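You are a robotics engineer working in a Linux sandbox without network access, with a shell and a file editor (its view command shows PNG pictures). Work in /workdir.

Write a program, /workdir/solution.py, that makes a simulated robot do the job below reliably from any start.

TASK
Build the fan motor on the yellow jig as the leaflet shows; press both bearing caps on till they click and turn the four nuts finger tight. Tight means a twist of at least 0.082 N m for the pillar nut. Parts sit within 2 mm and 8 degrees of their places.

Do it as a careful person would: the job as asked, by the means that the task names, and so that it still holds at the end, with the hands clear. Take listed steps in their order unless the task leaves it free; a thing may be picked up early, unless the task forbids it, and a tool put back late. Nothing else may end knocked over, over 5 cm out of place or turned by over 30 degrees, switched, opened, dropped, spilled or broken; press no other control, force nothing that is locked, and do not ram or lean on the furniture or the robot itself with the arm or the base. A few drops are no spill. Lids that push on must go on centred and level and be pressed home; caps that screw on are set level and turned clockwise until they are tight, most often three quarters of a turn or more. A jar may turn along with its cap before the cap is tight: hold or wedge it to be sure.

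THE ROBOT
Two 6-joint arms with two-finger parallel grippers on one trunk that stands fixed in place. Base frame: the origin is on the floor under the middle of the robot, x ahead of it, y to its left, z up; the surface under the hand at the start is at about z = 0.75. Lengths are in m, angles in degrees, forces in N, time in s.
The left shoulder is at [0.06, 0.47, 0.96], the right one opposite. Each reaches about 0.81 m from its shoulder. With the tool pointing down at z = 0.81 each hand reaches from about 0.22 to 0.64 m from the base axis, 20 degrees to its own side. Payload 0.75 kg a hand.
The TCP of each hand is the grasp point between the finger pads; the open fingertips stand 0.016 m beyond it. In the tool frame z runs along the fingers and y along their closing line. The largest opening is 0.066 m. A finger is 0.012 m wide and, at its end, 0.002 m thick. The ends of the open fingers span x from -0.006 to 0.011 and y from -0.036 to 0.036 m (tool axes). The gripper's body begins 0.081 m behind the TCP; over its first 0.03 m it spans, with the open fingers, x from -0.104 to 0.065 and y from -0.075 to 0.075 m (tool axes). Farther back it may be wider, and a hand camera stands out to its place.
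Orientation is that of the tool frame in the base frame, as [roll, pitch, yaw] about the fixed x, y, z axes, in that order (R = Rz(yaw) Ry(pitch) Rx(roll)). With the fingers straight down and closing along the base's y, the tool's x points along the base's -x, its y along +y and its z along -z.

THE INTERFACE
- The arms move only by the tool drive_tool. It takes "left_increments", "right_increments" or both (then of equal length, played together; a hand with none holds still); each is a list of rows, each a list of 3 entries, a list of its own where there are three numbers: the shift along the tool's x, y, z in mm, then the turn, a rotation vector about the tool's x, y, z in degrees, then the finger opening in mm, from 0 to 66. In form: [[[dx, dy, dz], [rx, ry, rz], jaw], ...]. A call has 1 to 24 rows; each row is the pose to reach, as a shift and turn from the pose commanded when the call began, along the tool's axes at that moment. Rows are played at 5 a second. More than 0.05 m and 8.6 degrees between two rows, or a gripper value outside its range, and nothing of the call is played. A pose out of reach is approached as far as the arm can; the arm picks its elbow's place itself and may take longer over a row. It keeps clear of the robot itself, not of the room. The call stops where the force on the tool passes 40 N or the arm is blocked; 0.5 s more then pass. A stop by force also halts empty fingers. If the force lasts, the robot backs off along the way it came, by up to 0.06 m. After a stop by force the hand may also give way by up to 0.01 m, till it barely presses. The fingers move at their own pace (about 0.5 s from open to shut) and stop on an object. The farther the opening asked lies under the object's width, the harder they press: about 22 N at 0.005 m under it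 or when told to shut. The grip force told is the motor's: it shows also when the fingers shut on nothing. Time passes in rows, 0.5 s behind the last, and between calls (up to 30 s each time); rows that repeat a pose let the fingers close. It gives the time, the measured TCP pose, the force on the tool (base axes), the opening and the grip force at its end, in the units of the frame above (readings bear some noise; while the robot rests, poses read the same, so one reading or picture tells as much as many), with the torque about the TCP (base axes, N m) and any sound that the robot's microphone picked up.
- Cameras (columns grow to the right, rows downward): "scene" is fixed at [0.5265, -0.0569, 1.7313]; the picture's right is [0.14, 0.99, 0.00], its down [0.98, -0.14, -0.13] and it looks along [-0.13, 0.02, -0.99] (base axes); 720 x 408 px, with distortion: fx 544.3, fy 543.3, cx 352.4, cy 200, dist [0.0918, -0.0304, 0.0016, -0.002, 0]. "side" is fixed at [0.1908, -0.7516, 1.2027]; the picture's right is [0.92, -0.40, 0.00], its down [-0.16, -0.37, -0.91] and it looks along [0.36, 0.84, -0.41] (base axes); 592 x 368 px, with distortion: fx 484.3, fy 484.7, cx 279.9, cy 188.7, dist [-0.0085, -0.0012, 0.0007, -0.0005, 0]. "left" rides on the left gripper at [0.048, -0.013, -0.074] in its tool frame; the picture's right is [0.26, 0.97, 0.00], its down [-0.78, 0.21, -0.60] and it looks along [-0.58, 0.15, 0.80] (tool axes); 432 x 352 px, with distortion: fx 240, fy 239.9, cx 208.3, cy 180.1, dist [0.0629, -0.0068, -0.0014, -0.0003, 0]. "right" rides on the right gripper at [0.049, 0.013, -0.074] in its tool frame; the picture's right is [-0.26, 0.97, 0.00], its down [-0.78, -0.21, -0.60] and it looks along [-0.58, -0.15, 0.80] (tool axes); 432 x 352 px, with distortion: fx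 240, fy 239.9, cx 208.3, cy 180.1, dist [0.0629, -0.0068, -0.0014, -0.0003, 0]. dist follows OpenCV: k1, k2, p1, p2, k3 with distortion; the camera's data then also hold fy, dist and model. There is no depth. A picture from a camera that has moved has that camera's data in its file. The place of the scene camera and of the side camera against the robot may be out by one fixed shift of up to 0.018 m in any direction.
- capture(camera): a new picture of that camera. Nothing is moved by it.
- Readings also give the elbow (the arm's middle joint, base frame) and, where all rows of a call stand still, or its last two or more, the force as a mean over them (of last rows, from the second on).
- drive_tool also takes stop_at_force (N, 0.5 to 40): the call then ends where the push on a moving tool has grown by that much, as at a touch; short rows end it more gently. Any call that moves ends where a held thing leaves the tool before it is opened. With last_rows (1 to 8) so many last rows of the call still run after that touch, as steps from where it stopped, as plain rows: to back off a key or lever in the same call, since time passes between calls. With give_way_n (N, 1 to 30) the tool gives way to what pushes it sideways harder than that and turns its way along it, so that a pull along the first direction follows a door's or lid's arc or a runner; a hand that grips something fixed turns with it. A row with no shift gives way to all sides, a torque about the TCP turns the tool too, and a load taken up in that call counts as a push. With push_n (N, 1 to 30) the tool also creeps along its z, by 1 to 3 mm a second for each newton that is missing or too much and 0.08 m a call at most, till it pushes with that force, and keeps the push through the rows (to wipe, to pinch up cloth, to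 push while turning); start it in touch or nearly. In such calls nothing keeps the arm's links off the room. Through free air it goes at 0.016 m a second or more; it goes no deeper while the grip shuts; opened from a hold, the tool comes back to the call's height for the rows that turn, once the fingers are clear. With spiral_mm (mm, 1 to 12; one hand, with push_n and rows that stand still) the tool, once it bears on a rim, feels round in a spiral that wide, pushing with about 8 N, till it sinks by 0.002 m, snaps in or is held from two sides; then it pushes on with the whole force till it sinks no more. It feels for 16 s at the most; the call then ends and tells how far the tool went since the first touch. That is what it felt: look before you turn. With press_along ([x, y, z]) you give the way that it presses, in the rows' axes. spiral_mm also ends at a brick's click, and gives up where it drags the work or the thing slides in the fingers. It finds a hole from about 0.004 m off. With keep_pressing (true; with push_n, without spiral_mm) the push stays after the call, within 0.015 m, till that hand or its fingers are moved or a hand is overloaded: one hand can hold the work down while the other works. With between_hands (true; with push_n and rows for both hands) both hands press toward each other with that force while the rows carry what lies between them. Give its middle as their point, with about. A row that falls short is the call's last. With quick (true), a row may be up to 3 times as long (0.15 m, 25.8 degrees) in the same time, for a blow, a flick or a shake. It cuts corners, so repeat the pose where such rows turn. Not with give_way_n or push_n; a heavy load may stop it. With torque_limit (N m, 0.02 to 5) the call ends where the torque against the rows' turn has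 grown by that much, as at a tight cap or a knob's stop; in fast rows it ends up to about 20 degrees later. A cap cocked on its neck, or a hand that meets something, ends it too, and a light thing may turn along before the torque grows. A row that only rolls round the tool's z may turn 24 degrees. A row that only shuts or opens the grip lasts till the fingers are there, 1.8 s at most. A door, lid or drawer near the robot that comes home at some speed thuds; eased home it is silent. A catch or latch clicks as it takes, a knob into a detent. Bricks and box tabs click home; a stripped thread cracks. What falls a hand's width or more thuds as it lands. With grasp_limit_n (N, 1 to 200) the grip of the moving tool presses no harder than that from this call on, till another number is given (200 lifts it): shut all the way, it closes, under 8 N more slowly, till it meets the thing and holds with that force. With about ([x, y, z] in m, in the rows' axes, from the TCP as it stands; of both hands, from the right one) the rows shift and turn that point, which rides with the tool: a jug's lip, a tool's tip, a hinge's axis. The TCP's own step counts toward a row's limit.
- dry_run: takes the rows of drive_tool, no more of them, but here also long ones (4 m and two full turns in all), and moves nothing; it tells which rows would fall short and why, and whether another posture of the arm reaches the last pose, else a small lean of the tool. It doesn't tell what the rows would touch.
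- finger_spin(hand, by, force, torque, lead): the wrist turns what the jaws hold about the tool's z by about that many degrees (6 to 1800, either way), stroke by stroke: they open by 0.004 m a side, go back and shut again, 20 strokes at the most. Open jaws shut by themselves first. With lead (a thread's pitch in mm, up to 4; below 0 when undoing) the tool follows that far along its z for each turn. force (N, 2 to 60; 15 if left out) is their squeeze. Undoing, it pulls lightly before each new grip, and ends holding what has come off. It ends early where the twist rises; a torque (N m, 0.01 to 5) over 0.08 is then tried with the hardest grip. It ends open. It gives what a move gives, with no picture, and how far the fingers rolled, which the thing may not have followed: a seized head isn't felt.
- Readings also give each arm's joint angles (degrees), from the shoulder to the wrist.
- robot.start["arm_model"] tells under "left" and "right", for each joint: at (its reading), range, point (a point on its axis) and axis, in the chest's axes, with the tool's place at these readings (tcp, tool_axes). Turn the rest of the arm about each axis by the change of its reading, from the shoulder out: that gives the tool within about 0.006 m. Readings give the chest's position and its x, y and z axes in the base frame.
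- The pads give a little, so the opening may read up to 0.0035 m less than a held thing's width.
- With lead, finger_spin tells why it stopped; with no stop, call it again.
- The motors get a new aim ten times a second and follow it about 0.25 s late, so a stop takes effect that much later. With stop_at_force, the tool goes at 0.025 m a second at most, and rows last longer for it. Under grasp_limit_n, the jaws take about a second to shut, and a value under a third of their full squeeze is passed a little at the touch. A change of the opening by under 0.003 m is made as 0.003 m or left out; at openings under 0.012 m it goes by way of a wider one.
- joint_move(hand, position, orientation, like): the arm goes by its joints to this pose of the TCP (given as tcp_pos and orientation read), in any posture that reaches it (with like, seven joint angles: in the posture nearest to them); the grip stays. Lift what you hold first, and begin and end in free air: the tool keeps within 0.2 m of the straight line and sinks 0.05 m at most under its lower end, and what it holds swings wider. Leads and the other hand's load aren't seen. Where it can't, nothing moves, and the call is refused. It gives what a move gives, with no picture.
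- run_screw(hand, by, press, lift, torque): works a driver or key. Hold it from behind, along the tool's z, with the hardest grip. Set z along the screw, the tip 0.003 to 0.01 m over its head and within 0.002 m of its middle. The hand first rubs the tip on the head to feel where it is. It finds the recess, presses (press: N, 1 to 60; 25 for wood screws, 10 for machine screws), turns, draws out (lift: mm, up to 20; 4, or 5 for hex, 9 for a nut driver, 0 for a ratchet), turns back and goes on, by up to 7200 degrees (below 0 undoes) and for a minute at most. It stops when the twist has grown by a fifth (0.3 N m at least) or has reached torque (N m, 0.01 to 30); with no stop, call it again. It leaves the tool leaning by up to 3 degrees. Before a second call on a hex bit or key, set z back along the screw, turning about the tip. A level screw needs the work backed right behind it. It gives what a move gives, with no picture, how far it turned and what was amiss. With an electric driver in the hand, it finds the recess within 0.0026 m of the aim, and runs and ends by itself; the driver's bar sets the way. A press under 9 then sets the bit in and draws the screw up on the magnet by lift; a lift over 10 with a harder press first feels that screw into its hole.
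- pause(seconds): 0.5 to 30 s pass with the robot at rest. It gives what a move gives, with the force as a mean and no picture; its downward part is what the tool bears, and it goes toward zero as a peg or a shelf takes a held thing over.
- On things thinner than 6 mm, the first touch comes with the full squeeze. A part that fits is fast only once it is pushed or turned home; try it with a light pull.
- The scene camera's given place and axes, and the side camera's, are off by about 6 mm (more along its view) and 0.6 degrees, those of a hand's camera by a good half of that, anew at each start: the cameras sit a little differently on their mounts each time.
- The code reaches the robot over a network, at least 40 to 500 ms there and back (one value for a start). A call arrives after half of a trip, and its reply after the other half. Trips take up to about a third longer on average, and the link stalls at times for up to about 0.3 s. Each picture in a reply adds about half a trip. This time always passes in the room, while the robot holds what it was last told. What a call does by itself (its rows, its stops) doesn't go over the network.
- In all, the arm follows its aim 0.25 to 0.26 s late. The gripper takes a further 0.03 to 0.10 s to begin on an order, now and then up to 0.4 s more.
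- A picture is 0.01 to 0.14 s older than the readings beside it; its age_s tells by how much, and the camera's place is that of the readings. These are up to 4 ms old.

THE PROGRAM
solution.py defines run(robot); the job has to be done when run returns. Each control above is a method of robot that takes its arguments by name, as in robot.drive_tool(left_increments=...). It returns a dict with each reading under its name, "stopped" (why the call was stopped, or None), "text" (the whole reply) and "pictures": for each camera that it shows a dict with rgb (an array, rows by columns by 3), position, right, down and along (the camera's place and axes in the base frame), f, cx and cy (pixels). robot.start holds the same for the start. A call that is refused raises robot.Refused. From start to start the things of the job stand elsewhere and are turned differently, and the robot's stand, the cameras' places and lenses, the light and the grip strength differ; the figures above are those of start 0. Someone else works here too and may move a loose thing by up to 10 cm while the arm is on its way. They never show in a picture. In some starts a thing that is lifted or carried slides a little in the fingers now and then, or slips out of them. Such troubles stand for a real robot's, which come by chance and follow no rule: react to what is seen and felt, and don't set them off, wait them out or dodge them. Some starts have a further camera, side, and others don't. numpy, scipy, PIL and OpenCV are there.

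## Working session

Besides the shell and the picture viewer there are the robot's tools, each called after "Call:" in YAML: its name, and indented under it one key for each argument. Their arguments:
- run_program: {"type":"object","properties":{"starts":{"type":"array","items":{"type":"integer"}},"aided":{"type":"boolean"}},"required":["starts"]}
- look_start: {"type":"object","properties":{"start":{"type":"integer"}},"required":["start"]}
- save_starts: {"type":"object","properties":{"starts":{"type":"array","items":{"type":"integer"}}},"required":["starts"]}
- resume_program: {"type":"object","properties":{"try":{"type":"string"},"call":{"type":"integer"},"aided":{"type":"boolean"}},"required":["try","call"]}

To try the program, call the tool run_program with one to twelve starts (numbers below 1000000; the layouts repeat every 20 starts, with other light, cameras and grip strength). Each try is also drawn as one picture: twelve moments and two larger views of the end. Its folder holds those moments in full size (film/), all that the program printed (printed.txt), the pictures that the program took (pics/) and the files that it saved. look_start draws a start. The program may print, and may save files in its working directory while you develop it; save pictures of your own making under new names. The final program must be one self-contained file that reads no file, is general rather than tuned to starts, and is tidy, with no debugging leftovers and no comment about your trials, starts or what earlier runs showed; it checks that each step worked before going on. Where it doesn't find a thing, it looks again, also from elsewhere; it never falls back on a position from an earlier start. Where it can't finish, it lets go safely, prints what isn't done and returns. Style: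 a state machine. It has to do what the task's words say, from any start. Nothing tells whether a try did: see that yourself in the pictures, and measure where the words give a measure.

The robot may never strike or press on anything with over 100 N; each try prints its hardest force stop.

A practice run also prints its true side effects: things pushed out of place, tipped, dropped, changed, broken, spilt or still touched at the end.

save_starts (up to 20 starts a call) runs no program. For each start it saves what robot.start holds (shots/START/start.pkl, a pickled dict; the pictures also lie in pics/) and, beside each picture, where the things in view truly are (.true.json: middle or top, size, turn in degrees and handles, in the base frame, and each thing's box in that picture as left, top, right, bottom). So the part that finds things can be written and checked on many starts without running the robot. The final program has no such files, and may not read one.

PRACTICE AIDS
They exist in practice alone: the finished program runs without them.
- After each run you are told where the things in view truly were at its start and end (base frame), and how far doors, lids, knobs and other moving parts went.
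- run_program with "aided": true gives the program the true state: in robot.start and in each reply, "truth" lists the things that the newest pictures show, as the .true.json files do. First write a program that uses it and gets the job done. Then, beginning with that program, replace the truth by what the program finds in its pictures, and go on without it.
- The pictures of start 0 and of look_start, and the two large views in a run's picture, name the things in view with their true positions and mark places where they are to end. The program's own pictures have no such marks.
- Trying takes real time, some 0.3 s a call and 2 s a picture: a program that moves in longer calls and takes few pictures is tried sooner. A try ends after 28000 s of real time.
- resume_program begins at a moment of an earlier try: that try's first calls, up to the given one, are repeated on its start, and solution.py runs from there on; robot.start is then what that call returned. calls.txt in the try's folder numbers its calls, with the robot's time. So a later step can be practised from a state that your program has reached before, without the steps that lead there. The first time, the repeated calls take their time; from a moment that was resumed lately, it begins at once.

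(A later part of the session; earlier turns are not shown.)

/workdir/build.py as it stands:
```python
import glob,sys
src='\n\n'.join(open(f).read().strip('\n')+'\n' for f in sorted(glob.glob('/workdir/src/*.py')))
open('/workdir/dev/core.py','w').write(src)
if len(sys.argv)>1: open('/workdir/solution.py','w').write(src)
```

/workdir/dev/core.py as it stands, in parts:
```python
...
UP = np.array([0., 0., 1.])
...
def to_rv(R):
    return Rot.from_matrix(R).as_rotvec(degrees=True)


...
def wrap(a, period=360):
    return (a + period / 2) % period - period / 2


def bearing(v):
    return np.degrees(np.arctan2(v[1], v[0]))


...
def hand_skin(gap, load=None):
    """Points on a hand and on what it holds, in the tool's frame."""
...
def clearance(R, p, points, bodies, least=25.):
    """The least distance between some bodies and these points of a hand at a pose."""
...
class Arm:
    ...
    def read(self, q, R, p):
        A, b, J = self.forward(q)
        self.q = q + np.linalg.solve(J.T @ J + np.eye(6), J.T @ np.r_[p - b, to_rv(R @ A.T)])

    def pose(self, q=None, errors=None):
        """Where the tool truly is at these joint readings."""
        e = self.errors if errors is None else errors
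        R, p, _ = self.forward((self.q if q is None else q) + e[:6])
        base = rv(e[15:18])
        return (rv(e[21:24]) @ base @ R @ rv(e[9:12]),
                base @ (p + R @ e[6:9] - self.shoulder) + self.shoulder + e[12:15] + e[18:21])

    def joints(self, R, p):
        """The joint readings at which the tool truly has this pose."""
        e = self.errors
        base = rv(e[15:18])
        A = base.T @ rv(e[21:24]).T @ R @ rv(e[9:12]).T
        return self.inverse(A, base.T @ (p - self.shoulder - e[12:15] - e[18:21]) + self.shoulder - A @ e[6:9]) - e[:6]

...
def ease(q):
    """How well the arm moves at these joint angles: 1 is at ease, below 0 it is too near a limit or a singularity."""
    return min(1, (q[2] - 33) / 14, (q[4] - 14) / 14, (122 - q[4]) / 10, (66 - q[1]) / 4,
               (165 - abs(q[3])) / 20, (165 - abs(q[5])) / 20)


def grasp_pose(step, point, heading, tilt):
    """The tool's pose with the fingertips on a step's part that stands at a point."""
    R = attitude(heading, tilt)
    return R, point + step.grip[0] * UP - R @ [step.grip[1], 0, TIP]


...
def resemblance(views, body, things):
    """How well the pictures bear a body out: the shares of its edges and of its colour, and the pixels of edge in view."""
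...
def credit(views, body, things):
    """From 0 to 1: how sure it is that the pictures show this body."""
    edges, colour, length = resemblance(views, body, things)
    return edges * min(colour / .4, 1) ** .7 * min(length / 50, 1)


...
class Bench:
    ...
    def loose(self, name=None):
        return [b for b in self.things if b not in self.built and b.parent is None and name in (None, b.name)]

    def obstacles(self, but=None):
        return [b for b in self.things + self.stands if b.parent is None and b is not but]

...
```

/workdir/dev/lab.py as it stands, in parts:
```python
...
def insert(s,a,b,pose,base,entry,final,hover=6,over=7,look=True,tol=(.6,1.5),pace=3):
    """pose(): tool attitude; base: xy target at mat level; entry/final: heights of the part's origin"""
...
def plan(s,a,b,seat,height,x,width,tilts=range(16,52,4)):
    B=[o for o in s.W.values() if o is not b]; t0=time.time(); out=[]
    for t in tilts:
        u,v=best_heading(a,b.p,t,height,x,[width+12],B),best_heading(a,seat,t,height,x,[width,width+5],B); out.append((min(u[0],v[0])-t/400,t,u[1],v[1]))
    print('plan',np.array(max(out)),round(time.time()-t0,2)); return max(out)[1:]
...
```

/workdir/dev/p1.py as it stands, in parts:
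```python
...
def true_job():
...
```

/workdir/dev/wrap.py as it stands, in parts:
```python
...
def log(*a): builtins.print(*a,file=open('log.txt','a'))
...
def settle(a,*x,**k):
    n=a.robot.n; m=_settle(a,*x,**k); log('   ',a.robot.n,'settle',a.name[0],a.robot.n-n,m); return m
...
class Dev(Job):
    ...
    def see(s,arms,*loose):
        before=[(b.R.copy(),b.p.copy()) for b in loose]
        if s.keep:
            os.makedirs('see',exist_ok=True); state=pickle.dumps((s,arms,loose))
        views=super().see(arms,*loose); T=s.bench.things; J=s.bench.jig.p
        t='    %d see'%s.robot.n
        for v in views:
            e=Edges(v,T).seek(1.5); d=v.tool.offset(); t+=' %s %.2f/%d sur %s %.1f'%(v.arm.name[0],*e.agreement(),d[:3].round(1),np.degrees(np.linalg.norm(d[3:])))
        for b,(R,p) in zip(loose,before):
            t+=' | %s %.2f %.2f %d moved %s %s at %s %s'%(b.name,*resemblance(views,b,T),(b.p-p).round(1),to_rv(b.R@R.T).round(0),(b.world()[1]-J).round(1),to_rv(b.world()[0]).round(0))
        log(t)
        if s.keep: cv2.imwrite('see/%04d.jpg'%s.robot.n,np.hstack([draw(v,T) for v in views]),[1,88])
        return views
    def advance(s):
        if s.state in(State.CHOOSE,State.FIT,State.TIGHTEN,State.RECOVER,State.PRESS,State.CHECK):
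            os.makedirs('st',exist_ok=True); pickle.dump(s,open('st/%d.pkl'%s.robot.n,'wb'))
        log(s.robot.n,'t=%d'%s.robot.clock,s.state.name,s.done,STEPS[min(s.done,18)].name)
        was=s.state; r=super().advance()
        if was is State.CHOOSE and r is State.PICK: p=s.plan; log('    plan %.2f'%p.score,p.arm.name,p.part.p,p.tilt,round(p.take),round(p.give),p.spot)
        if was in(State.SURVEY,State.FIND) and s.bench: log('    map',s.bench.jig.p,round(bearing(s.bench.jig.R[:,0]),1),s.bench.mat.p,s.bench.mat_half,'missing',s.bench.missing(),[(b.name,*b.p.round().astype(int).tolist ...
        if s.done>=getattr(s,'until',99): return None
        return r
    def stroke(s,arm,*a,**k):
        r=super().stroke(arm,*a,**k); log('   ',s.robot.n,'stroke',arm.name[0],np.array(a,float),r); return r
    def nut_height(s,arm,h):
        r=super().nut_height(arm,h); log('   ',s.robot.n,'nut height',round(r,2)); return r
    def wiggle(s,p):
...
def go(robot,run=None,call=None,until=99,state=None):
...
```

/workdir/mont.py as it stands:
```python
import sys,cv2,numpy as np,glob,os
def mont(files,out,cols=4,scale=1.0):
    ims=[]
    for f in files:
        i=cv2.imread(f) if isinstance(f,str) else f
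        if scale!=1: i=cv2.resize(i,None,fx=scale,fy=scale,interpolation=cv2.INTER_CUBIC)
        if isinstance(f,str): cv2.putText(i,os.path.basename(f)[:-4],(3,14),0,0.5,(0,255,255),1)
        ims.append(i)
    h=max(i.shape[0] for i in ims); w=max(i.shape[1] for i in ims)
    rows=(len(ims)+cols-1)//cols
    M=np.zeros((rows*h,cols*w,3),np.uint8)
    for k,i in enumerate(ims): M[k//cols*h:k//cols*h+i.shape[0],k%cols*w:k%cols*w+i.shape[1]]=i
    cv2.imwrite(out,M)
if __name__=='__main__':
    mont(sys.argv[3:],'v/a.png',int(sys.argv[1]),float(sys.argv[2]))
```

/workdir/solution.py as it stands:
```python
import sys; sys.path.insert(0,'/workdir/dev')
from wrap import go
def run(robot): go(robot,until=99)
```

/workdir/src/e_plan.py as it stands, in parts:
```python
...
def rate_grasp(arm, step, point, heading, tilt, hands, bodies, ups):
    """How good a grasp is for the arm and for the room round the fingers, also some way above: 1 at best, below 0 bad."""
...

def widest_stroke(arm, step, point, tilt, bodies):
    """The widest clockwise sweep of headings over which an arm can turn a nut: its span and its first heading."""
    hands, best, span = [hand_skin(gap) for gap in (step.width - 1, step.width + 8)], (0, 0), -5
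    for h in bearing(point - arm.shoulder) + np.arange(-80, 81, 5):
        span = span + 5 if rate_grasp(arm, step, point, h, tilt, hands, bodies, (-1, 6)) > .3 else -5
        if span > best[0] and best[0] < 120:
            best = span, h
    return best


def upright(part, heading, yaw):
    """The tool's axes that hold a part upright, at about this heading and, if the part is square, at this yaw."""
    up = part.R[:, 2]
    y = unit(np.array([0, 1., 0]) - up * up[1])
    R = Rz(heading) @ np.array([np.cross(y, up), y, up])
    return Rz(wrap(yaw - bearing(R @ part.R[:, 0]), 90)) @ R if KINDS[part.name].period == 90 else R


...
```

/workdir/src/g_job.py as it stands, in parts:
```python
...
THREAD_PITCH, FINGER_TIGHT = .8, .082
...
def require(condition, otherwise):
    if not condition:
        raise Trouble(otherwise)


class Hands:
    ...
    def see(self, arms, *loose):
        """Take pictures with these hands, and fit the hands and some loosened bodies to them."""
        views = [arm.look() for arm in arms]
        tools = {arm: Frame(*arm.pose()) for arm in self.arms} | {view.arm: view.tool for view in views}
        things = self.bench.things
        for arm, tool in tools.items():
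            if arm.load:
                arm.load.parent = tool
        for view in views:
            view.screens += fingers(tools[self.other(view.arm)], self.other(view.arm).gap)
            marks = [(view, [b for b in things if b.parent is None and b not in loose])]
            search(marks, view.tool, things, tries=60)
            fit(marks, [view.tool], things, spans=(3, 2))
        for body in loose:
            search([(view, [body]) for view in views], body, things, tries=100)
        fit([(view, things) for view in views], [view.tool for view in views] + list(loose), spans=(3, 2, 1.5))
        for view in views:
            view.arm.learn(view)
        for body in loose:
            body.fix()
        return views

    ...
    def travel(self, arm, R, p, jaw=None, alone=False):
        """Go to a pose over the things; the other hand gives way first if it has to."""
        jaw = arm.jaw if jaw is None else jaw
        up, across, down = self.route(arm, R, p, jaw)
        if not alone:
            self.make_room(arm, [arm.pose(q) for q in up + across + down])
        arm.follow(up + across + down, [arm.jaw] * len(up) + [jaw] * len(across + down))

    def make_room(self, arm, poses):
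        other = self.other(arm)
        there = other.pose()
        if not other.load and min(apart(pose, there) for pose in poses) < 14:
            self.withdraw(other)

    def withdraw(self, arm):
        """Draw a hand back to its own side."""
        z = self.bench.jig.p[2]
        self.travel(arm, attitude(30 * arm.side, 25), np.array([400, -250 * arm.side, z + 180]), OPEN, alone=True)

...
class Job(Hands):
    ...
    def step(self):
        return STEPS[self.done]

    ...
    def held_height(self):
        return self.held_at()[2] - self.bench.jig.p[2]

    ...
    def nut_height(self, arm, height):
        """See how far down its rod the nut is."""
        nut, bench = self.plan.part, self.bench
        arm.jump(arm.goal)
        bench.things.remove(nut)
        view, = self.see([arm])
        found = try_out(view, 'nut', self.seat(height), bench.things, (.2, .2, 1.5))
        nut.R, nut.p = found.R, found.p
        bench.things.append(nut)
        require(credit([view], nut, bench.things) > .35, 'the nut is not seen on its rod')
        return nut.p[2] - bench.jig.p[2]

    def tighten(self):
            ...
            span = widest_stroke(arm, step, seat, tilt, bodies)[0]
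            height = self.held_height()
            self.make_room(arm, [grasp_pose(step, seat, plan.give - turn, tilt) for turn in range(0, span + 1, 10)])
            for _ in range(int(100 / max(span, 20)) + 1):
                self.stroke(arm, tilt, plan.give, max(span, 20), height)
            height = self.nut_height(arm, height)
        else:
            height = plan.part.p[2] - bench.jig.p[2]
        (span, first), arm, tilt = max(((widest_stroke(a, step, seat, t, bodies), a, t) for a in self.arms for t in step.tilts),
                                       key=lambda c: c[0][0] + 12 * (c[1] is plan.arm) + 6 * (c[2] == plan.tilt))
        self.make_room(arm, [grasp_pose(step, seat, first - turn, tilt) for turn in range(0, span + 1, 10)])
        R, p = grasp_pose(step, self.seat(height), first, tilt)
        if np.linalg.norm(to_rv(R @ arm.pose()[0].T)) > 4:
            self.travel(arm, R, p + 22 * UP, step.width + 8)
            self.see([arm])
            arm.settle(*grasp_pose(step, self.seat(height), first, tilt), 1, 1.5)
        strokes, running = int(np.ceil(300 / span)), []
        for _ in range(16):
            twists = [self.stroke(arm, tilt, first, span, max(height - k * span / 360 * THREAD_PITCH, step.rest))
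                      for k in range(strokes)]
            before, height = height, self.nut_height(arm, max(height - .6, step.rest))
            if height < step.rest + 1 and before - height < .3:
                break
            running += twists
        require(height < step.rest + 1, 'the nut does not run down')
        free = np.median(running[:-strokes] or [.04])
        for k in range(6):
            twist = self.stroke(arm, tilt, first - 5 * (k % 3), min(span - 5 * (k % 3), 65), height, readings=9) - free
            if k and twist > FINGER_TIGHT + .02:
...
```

View /workdir/runs/041_start9/film.png

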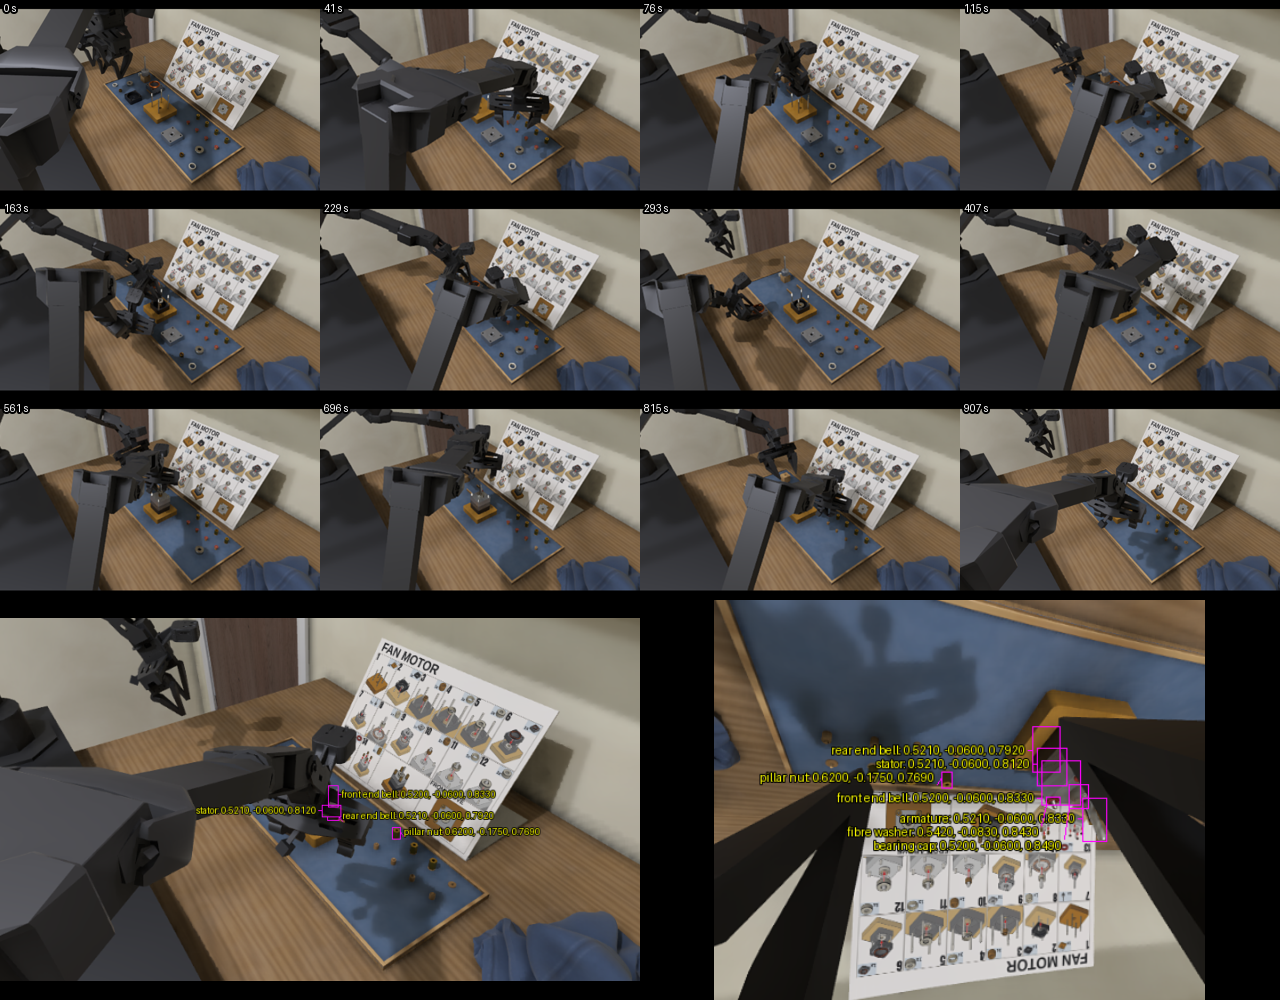

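```bash
cd /workdir; python3 mont.py 1 0.75 runs/041_start9/see/0674.jpg runs/041_start9/see/0690.jpg; sed -n 76,260p runs/041_start9/log.txt | grep -v " see " | grep -v "NEXT\|is done\|CHOOSE\|PICK" | cut -c1-150
```

```text
    155 sink 4 [-0.03 -0.07 -2.73] F [-3.8  4.7  4.1]
   !! 157 drive_tool None ['heard: snap']
    plan 1.00 left [589.39  71.14 766.29] 49 0 0 [372.     0.   756.19]
    167 settle l 3 [-0.41 -0.14  0.74]
170 t=258 HAND_OVER 4 stator
    plan 1.00 right [373.04  -2.21 756.74] 49 0 1 None
    185 settle r 3 [-0.27 -0.36  0.09]
188 t=292 FIT 4 stator
    194 settle r 2 [-0.03  0.15 -0.03]
    204 settle r 8 [-0.13 -0.07  0.26]
    208 settle r 2 [-0.22 -0.1   0.02]
    211 sink 10.4 [ 0.1  -0.16 -9.65] F [ 0.7  0.6 -2.1]
216 t=325 CHECK 4 stator
    plan 0.94 left [599.52 161.08 790.49] 48 -5 -34 None
    226 settle l 5 [-0.57 -0.33 -0.4 ]
229 t=341 FIT 5 armature
    238 settle l 4 [-0.46 -0.13 -0.27]
    246 settle l 6 [-0.22 -0.31 -0.07]
    249 sink 10.3 [ -0.61   0.7  -10.59] F [ 0.3 -1.3 -0.2]
254 t=374 CHECK 5 armature
    plan 0.78 left [597.95 211.87 756.19] 41 -55 -49 None
    264 settle l 5 [-0.32 -0.69 -0.48]
267 t=390 FIT 6 spacer
    275 settle l 4 [-0.29 -0.35  0.61]
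    278 sink 10.7 [ -0.38  -0.35 -10.8 ] F [-1.5  1.9  1.4]
282 t=416 CHECK 6 spacer
    plan 1.00 right [ 481.73 -200.44  756.19] 28 0 1 None
    290 settle r 3 [ 0.5  -0.26  0.57]
293 t=431 FIT 7 front bell
    303 settle r 6 [0.04 0.   0.03]
    306 sink 10.5 [ -0.85   0.72 -10.07] F [0.8 1.1 0.9]
    315 settle r 9 [-0.19  0.32  0.63]
    319 settle r 2 [-0.19  0.29  0.16]
    323 settle r 2 [-0.35  0.04  0.4 ]
    326 sink 9.8 [ 1.45  0.91 -7.57] F [0.2 0.6 1.2]
330 t=473 CHECK 7 front bell
    plan 0.77 right [ 462.54 -280.35  756.19] 28 -10 41 None
    339 settle r 5 [ 0.03  0.74 -0.29]
342 t=487 FIT 8 bush
    352 settle r 6 [-0.29 -0.01  0.38]
    360 settle r 6 [-0.02  0.24  0.16]
    370 settle r 8 [-0.17 -0.21 -0.16]
    373 sink 9.7 [ -0.42   1.05 -10.81] F [-4.  -3.4 -0.6]
377 t=526 CHECK 8 bush
    plan 0.86 right [ 463.14 -333.6   756.19] 28 -20 41 None
    388 settle r 7 [ 0.33  0.11 -0.19]
391 t=543 FIT 9 felt
    397 settle r 2 [-0.32  0.68 -0.21]
    401 settle r 2 [ 0.1  -0.61 -0.16]
    404 sink 10.1 [ -0.38   1.84 -10.15] F [-0.1  0.3  1.5]
    409 settle r 5 [-0.29  0.15  0.41]
    413 settle r 2 [-0.37 -0.28 -0.19]
    417 settle r 2 [ 0.02 -0.34 -0.3 ]
    420 sink 10.0 [ 0.07  1.41 -7.11] F [1.3 0.1 1.9]
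424 t=579 CHECK 9 felt
    plan 0.65 right [ 522.24 -299.79  756.19] 28 -10 41 None
    431 settle r 3 [-0.43  0.39  0.57]
434 t=591 FIT 10 cap
    440 settle r 2 [ 0.11 -0.57 -0.2 ]
    444 settle r 2 [-0.39  0.68  0.37]
    448 settle r 2 [-0.38  0.23 -0.35]
    451 sink 7.7 [ 1.66  0.13 -6.02] F [1.5 0.2 2. ]
    458 settle r 7 [0.23 0.35 0.37]
    466 settle r 6 [-0.19  0.15  0.1 ]
    474 settle r 6 [-0.21  0.11  1.03]
    477 sink 11.4 [  0.37   0.81 -10.92] F [0.1 1.3 1.4]
481 t=637 CHECK 10 cap
483 t=637 PRESS 10 cap
    488 settle r 2 [-0.   -0.31  0.88]
    489 sink 4 [-0.33  1.39 -4.2 ] F [-0.1  0.4  2.8]
   !! 490 drive_tool None ['heard: snap']
    plan 0.78 right [ 577.53 -323.22  766.59] 28 -5 46 None
    501 settle r 3 [-0.01  0.29  0.46]
504 t=665 FIT 11 washer
    511 settle r 2 [-0.31  0.35  0.9 ]
    515 settle r 2 [-0.4   0.31  0.35]
    523 settle r 6 [ 0.43 -0.33  0.11]
    526 sink 10.4 [-0.03  1.54 -9.16] F [-0.1  1.2  1.8]
530 t=696 CHECK 11 washer
    plan 0.64 right [ 577.02 -275.51  766.59] 28 5 81 None
```

View /workdir/v/a.png

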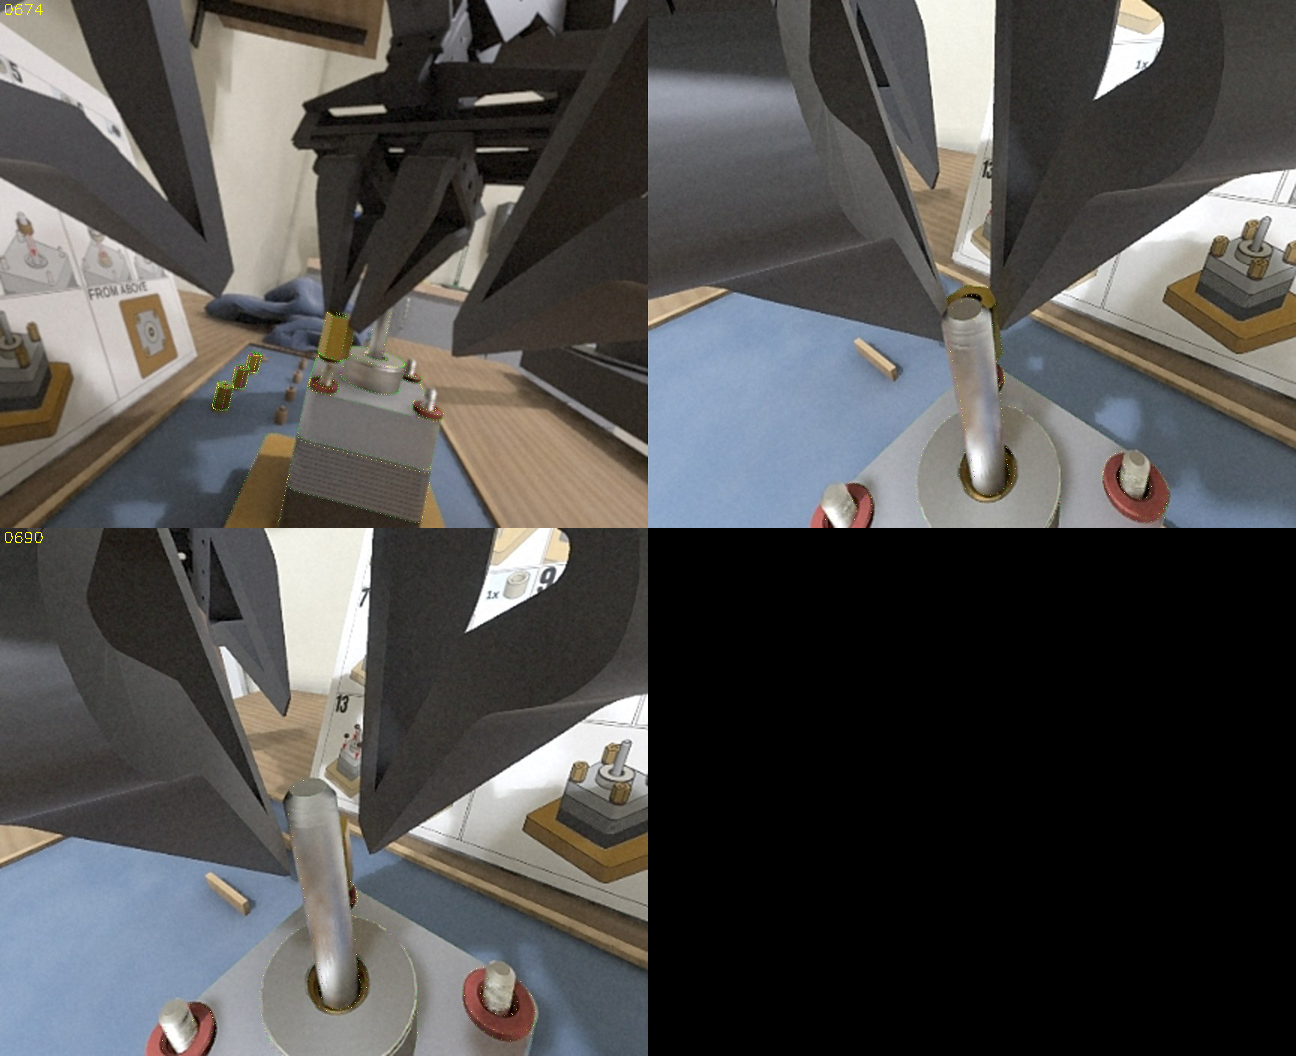

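```bash
cd /workdir; sed -n '/^675 /,/^689 /p' runs/041_start9/trace.txt | cut -c1-170; sed -n 76,400p runs/041_start9/log.txt | grep " see " | grep -B0 "CHECKXX" ; grep -A1 "CHECK" runs/041_start9/log.txt | grep see | sed 's/.*| //' | cut -c1-130; cat runs/038_start9/solution.py | head -50
```

```text
675 drive r 4 869.3 [544.6 -49.3 878. ] [38.0, 54.7, 0.0, 39.1, 10.2, 68.1, -23.1] [-1.4, -1.6, 5.3] -0.01 0.0113
676 drive r 4 870.8 [544.1 -50.1 875. ] [41.2, 50.9, 0.0, 47.2, -0.9, 60.4, 3.7] [-9.3, -7.7, 3.0] 0.01 0.0113
677 drive r 2 872.0 [544.4 -49.4 872.3] [41.3, 51.4, 0.0, 46.6, -1.2, 60.6, 3.9] [-5.5, -4.7, -0.7] -0.04 0.0204
678 drive r 6 873.9 [545.2 -49.7 875.7] [38.1, 52.0, 0.0, 45.2, 10.3, 62.2, -23.2] [-7.1, -5.1, -0.3] 0.0 0.0204
679 drive r 7 876.1 [544.7 -49.8 873.2] [41.2, 50.8, 0.0, 47.9, -0.9, 59.4, 4.0] [1.0, -0.7, -0.1] 0.0 0.0113
680 drive r 6 877.9 [545.1 -48.8 876.5] [38.2, 52.0, 0.0, 45.2, 10.2, 62.2, -22.9] [-7.2, -5.1, -0.1] -0.02 0.0204
681 drive r 7 880.1 [544.5 -49.8 874.3] [41.2, 50.9, 0.0, 47.3, -1.1, 60.0, 3.8] [-0.9, -0.8, 2.2] 0.02 0.0113
682 drive r 6 882.2 [544.4 -48.5 876.2] [38.2, 52.0, 0.0, 45.0, 10.2, 62.4, -22.6] [-7.1, -4.8, -0.5] -0.04 0.0204
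683 drive r 7 884.6 [545.4 -49.3 874.3] [41.1, 51.1, 0.0, 47.0, -0.7, 60.1, 3.6] [-5.4, -5.8, -0.3] 0.02 0.0113
684 drive r 6 886.6 [545.9 -50.2 876.3] [38.0, 52.0, 0.0, 45.1, 10.4, 62.4, -23.0] [-5.9, -4.8, 0.3] 0.0 0.0204
685 drive r 7 888.9 [544.6 -49.8 874.4] [41.1, 50.9, 0.0, 47.3, -0.7, 60.1, 3.5] [0.1, -0.3, -0.6] 0.03 0.0113
686 drive r 6 890.9 [543.4 -50.2 875.9] [38.2, 51.3, 0.0, 46.5, 10.2, 61.5, -22.9] [-6.4, -5.7, -0.4] 0.03 0.0204
687 drive r 7 893.1 [544.3 -49.9 874.1] [41.2, 51.0, 0.0, 47.2, -1.0, 60.3, 3.8] [-5.7, -5.0, -0.1] 0.03 0.0113
688 drive r 6 895.2 [544.7 -49.7 878.3] [38.1, 51.5, 0.0, 45.8, 10.4, 62.0, -23.1] [-5.7, -4.2, 0.6] 0.0 0.0204
689 joint r 0 896.0 [544.4 -49.7 876.9] [38.1, 51.6, 0.0, 45.8, 10.6, 62.0, -23.2] [-4.3, -3.5, 0.9] 0.0 0.0204
rear bell 0.79 0.16 1377 moved [ 0.2 -0.1  0.4] [0. 0. 0.] at [ 0.2 -0.1 24.2] [0. 0. 1.]
bush 0.65 0.27 192 moved [-0.2  0.5  0.7] [ 1. -1.  0.] at [-0.   0.5 28.2] [ 1. -1.  1.]
felt 0.92 0.67 185 moved [ 0.3 -0.1  1.6] [-1. -1. -0.] at [ 0.3  0.2 31.1] [-1. -1.  1.]
cap 0.81 0.80 364 moved [-0.7 -0.2  1. ] [ 0. -0.  0.] at [-0.5 -0.2 29.6] [ 0. -0.  1.]
stator 0.75 0.33 671 moved [0.2 0.5 0.1] [-0.  1. -0.] at [ 0.2  0.5 43.3] [-0.  1.  0.]
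armature 0.65 0.00 476 moved [ 0.3 -0.2  0. ] [0. 0. 0.] at [ 0.5 -0.2 42.6] [0. 0. 1.]
spacer 0.77 0.72 127 moved [-0.1 -0.1  0.5] [-1. -1. -0.] at [ 0.5 -0.3 65.5] [-1. -1.  1.]
front bell 0.75 0.47 993 moved [ 0.5 -0.2  0.6] [-0.  0.  0.] at [ 0.5 -0.2 63.9] [-0.  0.  1.]
bush 0.67 0.30 203 moved [-0.3  0.2  0.3] [-0.  0. -0.] at [ 0.5 -0.5 83.9] [-0.  0.  1.]
felt 0.63 0.25 374 moved [-0.2  0.3  0.3] [-1. -1.  0.] at [ 0.5 -0.3 85.7] [-1. -1.  1.]
cap 0.66 0.79 462 moved [-0.5 -0.   1. ] [-0.  1. -0.] at [ 0.3 -0.7 85.2] [-0.  1.  1.]
washer 0.70 0.25 121 moved [ 0.3 -0.1  0.3] [ 1.  0. -0.] at [22.6 22.6 83.9] [1. 0. 1.]
washer 0.74 0.42 175 moved [-0.2 -0.2  0.7] [ 0. -0.  0.] at [ 22.5 -22.5  84.3] [ 0. -0.  1.]
washer 0.77 0.29 171 moved [-0.6 -0.   0.6] [ 0.  0. -0.] at [-23.4  22.3  84.2] [0. 0. 1.]
washer 0.71 0.25 201 moved [-0.7  0.4  0.7] [ 0. -0.  0.] at [-23.  -22.4  84.3] [ 0. -0.  1.]
import sys; sys.path.insert(0,'/workdir/dev')
from lab import *
def run(robot):
    s=resume(robot,'037'); L,R,W=s.L,s.R,s.W; J=W['jig'].p; b=W['nut0']; c=(-22.5,-22.5); base=J+[*c,0]
    t=put_nut(s,b,c,[25],100); s.save('on'); away(s,L)
    h0,h1=100,-20; z=92; a=R
    arc=lambda h0,h1,z,n:[a.joints(*gp(base+z*UP,h,t,13,5.9)) for h in np.linspace(h0,h1,n+1)[1:]]
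    for k in range(28):
        if k: a.grip(0)
        a.follow(arc(h0,h1,z-1.5,17)); A,p=a.pose(); e=p+A@[5.9,0,16.1]-base-13*UP; F,T,g,lag=a.force,a.torque,a.gap,(a.q-a.aim)[5]
        if not k: let_go(s,a,20)
        else: a.grip(20)
        z=max(z-.26,86.2)
        a.follow(arc(h1,h0,z,17)); A,p=a.pose(); e2=p+A@[5.9,0,16.1]-base-13*UP
        if k%4==3: a.jump(a.goal)
        print(k,'gap %.1f'%g,e.round(1),F,T,round(lag,2),'back',e2.round(1),a.torque[2],round((a.q-a.aim)[5],2))
        if k%3==0:
            b.R=Rz(h0); b.p=base+z*UP; s.see(a,[b.loosen((.3,.3,2),(1,1,15))],tag='n',quiet=True); print('   nut',b.p-base,bearing(b.R[:,0]).round(),a.reply['clock'])
        if k==17: s.save('near')
    s.save()
```

```bash
cd /workdir; cat > dev/p2.py <<'EOF'
from p1 import *
j=true_job(); b=j.bench
for j.done in range(19):
    st=j.step; part=b.loose(st.name)[0]
    if st.name=='nut':
        seat=j.seat(st.rest); B=b.obstacles(part)
        print(st.at)
        for a in j.arms:
          for t in (20,25,30,35,40,45,50,55,60):
            hands=[hand_skin(g) for g in (st.width-1,st.width+8)]; row=''
            for h in bearing(seat-a.shoulder)+np.arange(-90,91,5):
                R,p=grasp_pose(st,seat,h,t); e=ease(a.joints(R,p)); c=min(clearance(R,p+u*UP,H,B,9) for H in hands for u in(-1,6))
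                row+='.' if e<0 else ('x' if c<0 else (str(int(c)) if e>.3 else 'abcdefghij'[int(c)]))
            if row.strip('.x'): print('  ',a.name[0],t,round(bearing(seat-a.shoulder)),row)
    part.p=j.seat(st.rest); b.built.append(part)
EOF
cd dev; python3 p2.py
```

```text
(22.5, 22.5)
   l 35 -46 ..............d333310xx..............
   l 40 -46 ............3333333320xxx............
   l 45 -46 ...........33333333332xxxx...........
   l 50 -46 ..........3333333ddd210xxxx..........
   l 55 -46 .........3333333d...c10xxxxx.........
   l 60 -46 .........333333d.....bxxxxxx.........
   r 20 42 .............xxxx24430xx.............
   r 25 42 ..........xxxxxxx1442xxxxxx..........
   r 30 42 ........xxxxxxxxx1442xxxxxxxx........
   r 35 42 .......xxxxxxxxxx1332xxxxxxxxx.......
   r 40 42 .......xxxxxxxxxx1331xxxxxxxxx.......
   r 45 42 ......xxxxxxxxxxxbdd1xxxxxxxxxx......
   r 60 42 ......xxxxxxxxxxx...axxxxxxxxxx......
(22.5, -22.5)
   l 45 -49 ...............xx0332x...............
   l 50 -49 .............xxxx0122xxx.............
   l 55 -49 ............xxxxxxxb1xxxx............
   r 20 39 .......xxxxxxxxxxxxx0002444444.......
   r 25 39 .....xxxxxxxxxxxxxx001344444444e.....
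   r 30 39 .....xxxxxxxxxxxxx00244444444444.....
   r 35 39 ....xxxxxxxxxxxxxx02333333333333d....
   r 40 39 ....xxxxxxxxxxxxx1333333333333333....
   r 45 39 ....xxxxxxxxxxxxb...d333333333333....
   r 50 39 ....xxxxxxxxxxxa.....d33333333333....
   r 55 39 ....xxxxxxxxxxxa.....d33333333333....
   r 60 39 ....xxxxxxxxxxxxab.dd333333333333....
(-22.5, 22.5)
   l 25 -49 ...............ee444ee...............
   l 30 -49 ...........e4444444444444e...........
   l 35 -49 ..........33333333333333333..........
   l 40 -49 .........3333333333333333333.........
   l 45 -49 ........333333333333333333333........
   l 50 -49 .......d33333333d...d33333333d.......
   l 55 -49 .......33333333d.....d33333333.......
   l 60 -49 .......33333333d.....d33333333.......
   r 20 45 ......e444444420x00xxxxxxxxxxxx......
   r 25 45 .....e44444444442000xxxxxxxxxxxx.....
   r 30 45 ....e444444444444210xxxxxxxxxxxxx....
   r 35 45 ....3333333333333331xxxxxxxxxxxxx....
   r 40 45 ....33333333333333331xxxxxxxxxxxx....
   r 45 45 ....333333333333d...c1xxxxxxxxxxx....
   r 50 45 ....33333333333d.....b0xxxxxxxxxx....
   r 55 45 ...d33333333333d.....a0xxxxxxxxxxx...
   r 60 45 ....333333333333dd.dc0xxxxxxxxxxx....
(-22.5, -22.5)
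   l 35 -52 ...............xxx02dd...............
   l 40 -52 ............xxxxx0333333d............
   l 45 -52 ...........xxxxx023333333d...........
   l 50 -52 ..........xxxxx012b2333333d..........
   l 55 -52 .........xxxxxx0a...d333333d.........
   l 60 -52 .........xxxxxxx.....d333333.........
   r 20 42 .a001344444444444444444444444444420a.
   r 25 42 .a024444444444444444444444444444443b.
   r 30 42 .b344444444444444444444444444444444e.
   r 35 42 .d333333333333333333333333333333333d.
   r 40 42 .d333333333333333ddd333333333333333d.
   r 45 42 .d3333333333333d.....d3333333333333d.
   r 50 42 .c3333333333333d.....d3333333333333d.
   r 55 42 ..33333333333333d...d33333333333333..
   r 60 42 ..333333333333333d.d333333333333333..
```

```bash
cd /workdir; python3 - <<'EOF'
s=open('src/e_plan.py').read()
old=s[s.index("def widest_stroke"):s.index("def upright")]
new='''def widest_stroke(arm, step, point, tilt, bodies):
    """The widest clockwise sweep of headings over which an arm can turn a nut: its span and its first heading.
    Since the shutting fingers square the nut, more than a whole number of flats gains nothing."""
    hands, best, span = [hand_skin(gap) for gap in (step.width - 1, step.width + 8)], (0, 0), -5
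    for h in bearing(point - arm.shoulder) + np.arange(-80, 81, 5):
        span = span + 5 if rate_grasp(arm, step, point, h, tilt, hands, bodies, (-1, 6)) > .3 else -5
        best = max(best, (span, h))
    span = min(best[0], 120 if best[0] >= 120 else 60)
    return span, best[1] - (best[0] - span) / 2


'''
s=s.replace(old,new)
open('src/e_plan.py','w').write(s)
s=open('src/g_job.py').read()
old=s[s.index("        if arm.load:\n            span = widest"):s.index("        (span, first), arm, tilt = max(")]
new='''        height = self.held_height() if arm.load else plan.part.p[2] - bench.jig.p[2]
        if arm.load:
            span = max(widest_stroke(arm, step, seat, tilt, bodies)[0], 10)
            self.make_room(arm, [grasp_pose(step, seat, plan.give - turn, tilt) for turn in range(0, span + 1, 10)])
            self.stroke(arm, tilt, plan.give, span, height)
'''
s=s.replace(old,new)
s=s.replace('''        if np.linalg.norm(to_rv(R @ arm.pose()[0].T)) > 4:
            self.travel(arm, R, p + 22 * UP, step.width + 8)
            self.see([arm])
            arm.settle(*grasp_pose(step, self.seat(height), first, tilt), 1, 1.5)
        strokes, running = int(np.ceil(300 / span)), []
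''','''        if np.linalg.norm(to_rv(R @ arm.pose()[0].T)) > 4 or np.linalg.norm(p - arm.pose()[1]) > 8:
            if arm is not plan.arm:
                self.withdraw(plan.arm)
            self.travel(arm, R, p + 22 * UP, step.width + 8)
            self.see([arm])
            arm.settle(*grasp_pose(step, self.seat(height), first, tilt), 1, 1.5)
        height = self.nut_height(arm, height)
        strokes, running = 3 if span > 60 else 6, []
''')
s=s.replace("max(height - k * span / 360 * THREAD_PITCH, step.rest))","max(height - k / strokes * THREAD_PITCH, step.rest))")
s=s.replace("self.nut_height(arm, max(height - .6, step.rest))","self.nut_height(arm, max(height - THREAD_PITCH, step.rest))")
s=s.replace("require(credit([view], nut, bench.things) > .35, 'the nut is not seen on its rod')","require(resemblance([view], nut, bench.things)[0] > .45, 'the nut is not seen on its rod')")
open('src/g_job.py','w').write(s)
s=open('dev/wrap.py').read()
s=s.replace("r=super().nut_height(arm,h); log('   ',s.robot.n,'nut height',round(r,2)); return r","r=super().nut_height(arm,h); log('   ',s.robot.n,'nut height',round(r,2),round(bearing(s.plan.part.R[:,0])%60),np.round(resemblance(s.last,s.plan.part,s.bench.things),2)); return r")
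s=s.replace("        log(t)\n","        log(t); s.last=views\n")
s=s.replace("""        if s.keep:
            os.makedirs('see',exist_ok=True); state=pickle.dumps((s,arms,loose))
""","""        os.makedirs('see',exist_ok=True)
""")
s=s.replace("os.makedirs('st',exist_ok=True);","s.last=None; os.makedirs('st',exist_ok=True);")
open('dev/wrap.py','w').write(s)
EOF
python3 build.py; ls runs/041_start9/st | sort -n | tail -3
cat > solution.py <<'EOF'
import sys; sys.path.insert(0,'/workdir/dev')
from wrap import go
def run(robot): go(robot,'041',675)
EOF
```

```text
655.pkl
675.pkl
690.pkl
```

Call:
resume_program:
  try: "041_start9"
  call: 675

```text
start 9: the program ran to its end; ended at 947 s after 29 calls; force stops 0; side effects: none; picture: runs/042_start9/film.png
truly, at the start (base frame, m): rear end bell middle [0.475, 0.075, 0.768], turned -90.0 degrees; front end bell middle [0.475, -0.195, 0.769], turned -90.0 degrees; stator middle [0.585, 0.075, 0.778], turned -90.0 degrees; armature middle [0.595, 0.165, 0.825], turned -90.0 degrees; nylon spacer middle [0.595, 0.215, 0.764], turned -90.0 degrees; shaft bush middle [0.455, 0.155, 0.763], turned -90.0 degrees; felt ring middle [0.455, 0.208, 0.762], turned -90.0 degrees; shaft bush middle [0.455, -0.275, 0.763], turned -90.0 degrees; felt ring middle [0.455, -0.328, 0.762], turned -90.0 degrees; fibre washer middle [0.57, -0.175, 0.769], turned -90.0 degrees; fibre washer middle [0.57, -0.223, 0.769], turned -90.0 degrees; fibre washer middle [0.57, -0.271, 0.769], turned -90.0 degrees; fibre washer middle [0.57, -0.319, 0.769], turned -90.0 degrees; bearing cap middle [0.515, 0.175, 0.764], turned -90.0 degrees; bearing cap middle [0.515, -0.295, 0.764], turned -90.0 degrees; pillar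 nut middle [0.62, -0.175, 0.769], turned -90.0 degrees
truly, at the end (base frame, m): rear end bell middle [0.522, -0.059, 0.792], turned -88.0 degrees; front end bell middle [0.522, -0.059, 0.833], turned -88.0 degrees; stator middle [0.522, -0.058, 0.812], turned -88.0 degrees; armature middle [0.522, -0.059, 0.833], turned -117.0 degrees; nylon spacer middle [0.522, -0.058, 0.83], turned -78.0 degrees; shaft bush middle [0.522, -0.059, 0.791], turned -70.0 degrees; felt ring middle [0.521, -0.058, 0.792], turned -64.0 degrees; shaft bush middle [0.522, -0.059, 0.847], turned -33.0 degrees; felt ring middle [0.522, -0.059, 0.848], turned -35.0 degrees; fibre washer middle [0.499, -0.081, 0.843], turned -71.0 degrees; fibre washer middle [0.498, -0.037, 0.843], turned -97.0 degrees; fibre washer middle [0.544, -0.08, 0.843], turned -13.0 degrees; fibre washer middle [0.543, -0.036, 0.843], turned -38.0 degrees; bearing cap middle [0.522, -0.059, 0.793], turned -66.0 degrees; bearing cap middle [0.522, -0.059, 0.849], turned -35.0 degrees; pillar nut middle [0.62, -0.175, 0.769], turned -90.0 degrees
tighten, step 16: the nut is not seen on its rod
not done: nut, nut, nut, nut
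END 704 946.6 done 15
```

```bash
cd /workdir/runs/042_start9; cut -c1-200 log.txt; cut -c1-170 trace.txt; cd ../..; python3 mont.py 2 0.7 runs/042_start9/see/*.jpg
```

```text
675 t=869 TIGHTEN 15 nut
    678 stroke r [25.   56.25 15.   91.69] 0.04
    683 see l 0.54/1507 sur [-0.5  0.4 -0.2] 0.1
    686 settle l 3 [-0.19 -0.07  0.69]
    688 see l 0.65/1635 sur [-0.1 -0.   0.4] 0.1
    688 nut height 91.6 40 [  0.86   0.2  250.45]
    690 stroke l [ 45.  -26.4  50.   91.6] 0.01
    692 stroke l [ 45.   -26.4   50.    91.47] 0.07
    694 stroke l [ 45.   -26.4   50.    91.34] 0.07
    696 stroke l [ 45.  -26.4  50.   91.2] 0.06
    698 stroke l [ 45.   -26.4   50.    91.07] 0.01
    700 stroke l [ 45.   -26.4   50.    90.94] 0.04
    702 see l 0.44/1683 sur [-0.2 -1.  -0.1] 0.1
>>> tighten, step 16: the nut is not seen on its rod
702 t=939 RECOVER 15 nut
702 t=939 FINISH 15 nut
>>> not done: nut, nut, nut, nut
676 drive r 4 870.8 [543.7 -50.1 875.3] [40.4, 50.6, 0.0, 47.9, 2.1, 59.8, -3.2] [2.7, 1.0, -4.1] 0.04 0.0113
677 drive r 2 872.0 [543.7 -50.  875.6] [40.5, 50.5, 0.0, 47.9, 1.6, 59.8, -2.9] [2.1, 1.7, -2.1] 0.01 0.0204
678 drive r 6 873.9 [544.7 -49.4 875.9] [38.1, 51.6, 0.0, 46.1, 10.4, 61.5, -23.0] [-7.1, -5.6, -0.4] -0.06 0.0204
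679 drive r 22 879.2 [ 393.8 -255.1  932.7] [33.4, -0.3, 0.0, 118.5, -1.9, 39.8, 4.3] [4.2, 3.2, -0.6] 0.01 0.0655
680 drive r 4 880.6 [ 393.6 -255.2  932.6] [33.4, -0.3, 0.0, 118.6, -2.0, 39.8, 4.3] [3.8, 2.0, -0.1] 0.01 0.0655
681 drive l 24 886.2 [533.5 -39.5 923.4] [52.8, 50.7, 0.0, 47.1, -29.7, 44.4, 34.4] [0.0, 0.0, 2.4] 0.05 0.0197
682 drive l 4 887.6 [533.7 -38.7 896.1] [52.8, 52.0, 0.0, 50.1, -32.2, 40.7, 37.8] [0.6, -0.9, 1.0] 0.06 0.0197
684 drive l 4 889.4 [534.  -40.4 884.3] [52.7, 53.1, 0.0, 50.2, -32.5, 39.4, 38.4] [0.2, -0.3, 1.9] 0.05 0.0197
685 joint l 0 890.3 [532.8 -40.9 881.3] [52.5, 53.2, 0.0, 50.0, -30.1, 39.4, 35.6] [-4.7, 6.2, 0.5] 0.06 0.0197
686 joint l 0 891.2 [533.7 -40.  874.2] [52.7, 53.5, 0.0, 51.4, -33.5, 37.8, 39.4] [-0.2, -0.8, 3.0] 0.05 0.0197
687 joint l 0 892.0 [533.7 -40.  873.9] [52.7, 53.5, 0.0, 51.4, -33.6, 37.8, 39.4] [-0.1, -0.2, 1.8] 0.09 0.0197
689 drive l 16 896.7 [536.3 -31.9 859.1] [40.2, 58.9, 0.0, 41.1, 30.0, 49.6, -56.3] [-10.9, 10.6, 1.1] 0.01 0.0113
690 drive l 14 900.3 [533.6 -40.6 873.5] [52.7, 53.8, 0.0, 50.8, -33.3, 38.3, 38.9] [-4.7, 6.3, 0.9] -0.04 0.0202
691 drive l 16 904.4 [536.7 -33.7 864. ] [40.3, 58.6, 0.0, 41.0, 30.2, 49.3, -56.4] [-8.2, 6.9, 2.4] 0.07 0.0113
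692 drive l 14 908.0 [533.8 -41.2 873.3] [52.8, 53.9, 0.0, 50.8, -33.8, 38.2, 39.7] [-4.4, 6.4, 0.8] -0.07 0.0204
693 drive l 16 912.0 [536.3 -34.2 864.5] [40.3, 58.1, 0.0, 42.2, 30.7, 48.2, -56.8] [-4.8, 3.8, 1.2] 0.07 0.0113
694 drive l 14 915.8 [533.4 -40.7 872.7] [52.8, 53.8, 0.0, 51.0, -33.6, 38.2, 39.4] [-2.2, 4.4, 0.8] 0.01 0.0204
695 drive l 16 919.9 [536.8 -34.  863.2] [40.2, 58.9, 0.0, 40.7, 30.5, 49.5, -56.4] [-11.2, 9.2, 1.7] 0.06 0.0113
696 drive l 14 923.3 [534.1 -41.1 871.8] [52.7, 54.1, 0.0, 50.7, -33.4, 38.1, 39.1] [-4.0, 7.2, -0.1] -0.02 0.0204
697 drive l 16 927.4 [537.1 -32.1 862.7] [40.1, 58.6, 0.0, 41.4, 30.7, 49.2, -56.9] [-8.7, 8.3, 3.1] 0.01 0.0113
698 drive l 14 931.0 [533.  -40.9 872.7] [52.8, 53.8, 0.0, 51.1, -33.5, 37.9, 39.3] [-4.0, 6.1, -0.3] -0.11 0.0204
699 drive l 16 935.0 [537.5 -33.2 863.4] [40.2, 58.9, 0.0, 40.6, 29.9, 49.5, -55.8] [-12.4, 10.5, 3.0] 0.04 0.0113
700 drive l 14 938.6 [532.6 -40.7 872.5] [52.8, 53.6, 0.0, 51.5, -33.9, 37.8, 39.7] [-6.1, 6.2, 0.8] -0.08 0.0204
701 joint l 0 939.5 [533.2 -40.9 873.1] [52.8, 53.7, 0.0, 51.3, -34.0, 37.9, 39.7] [-5.1, 6.1, 0.2] -0.05 0.0204
703 drive l 23 945.2 [397.4 255.5 933.1] [34.5, -0.7, 0.0, 119.7, -6.7, 37.1, 2.0] [2.5, -1.8, -0.6] 0.0 0.0655
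704 drive r 4 946.6 [ 392.7 -255.6  935.5] [33.4, -0.9, 0.0, 118.9, -2.0, 39.6, 4.3] [0.4, -0.1, 0.0] 0.03 0.0655
```

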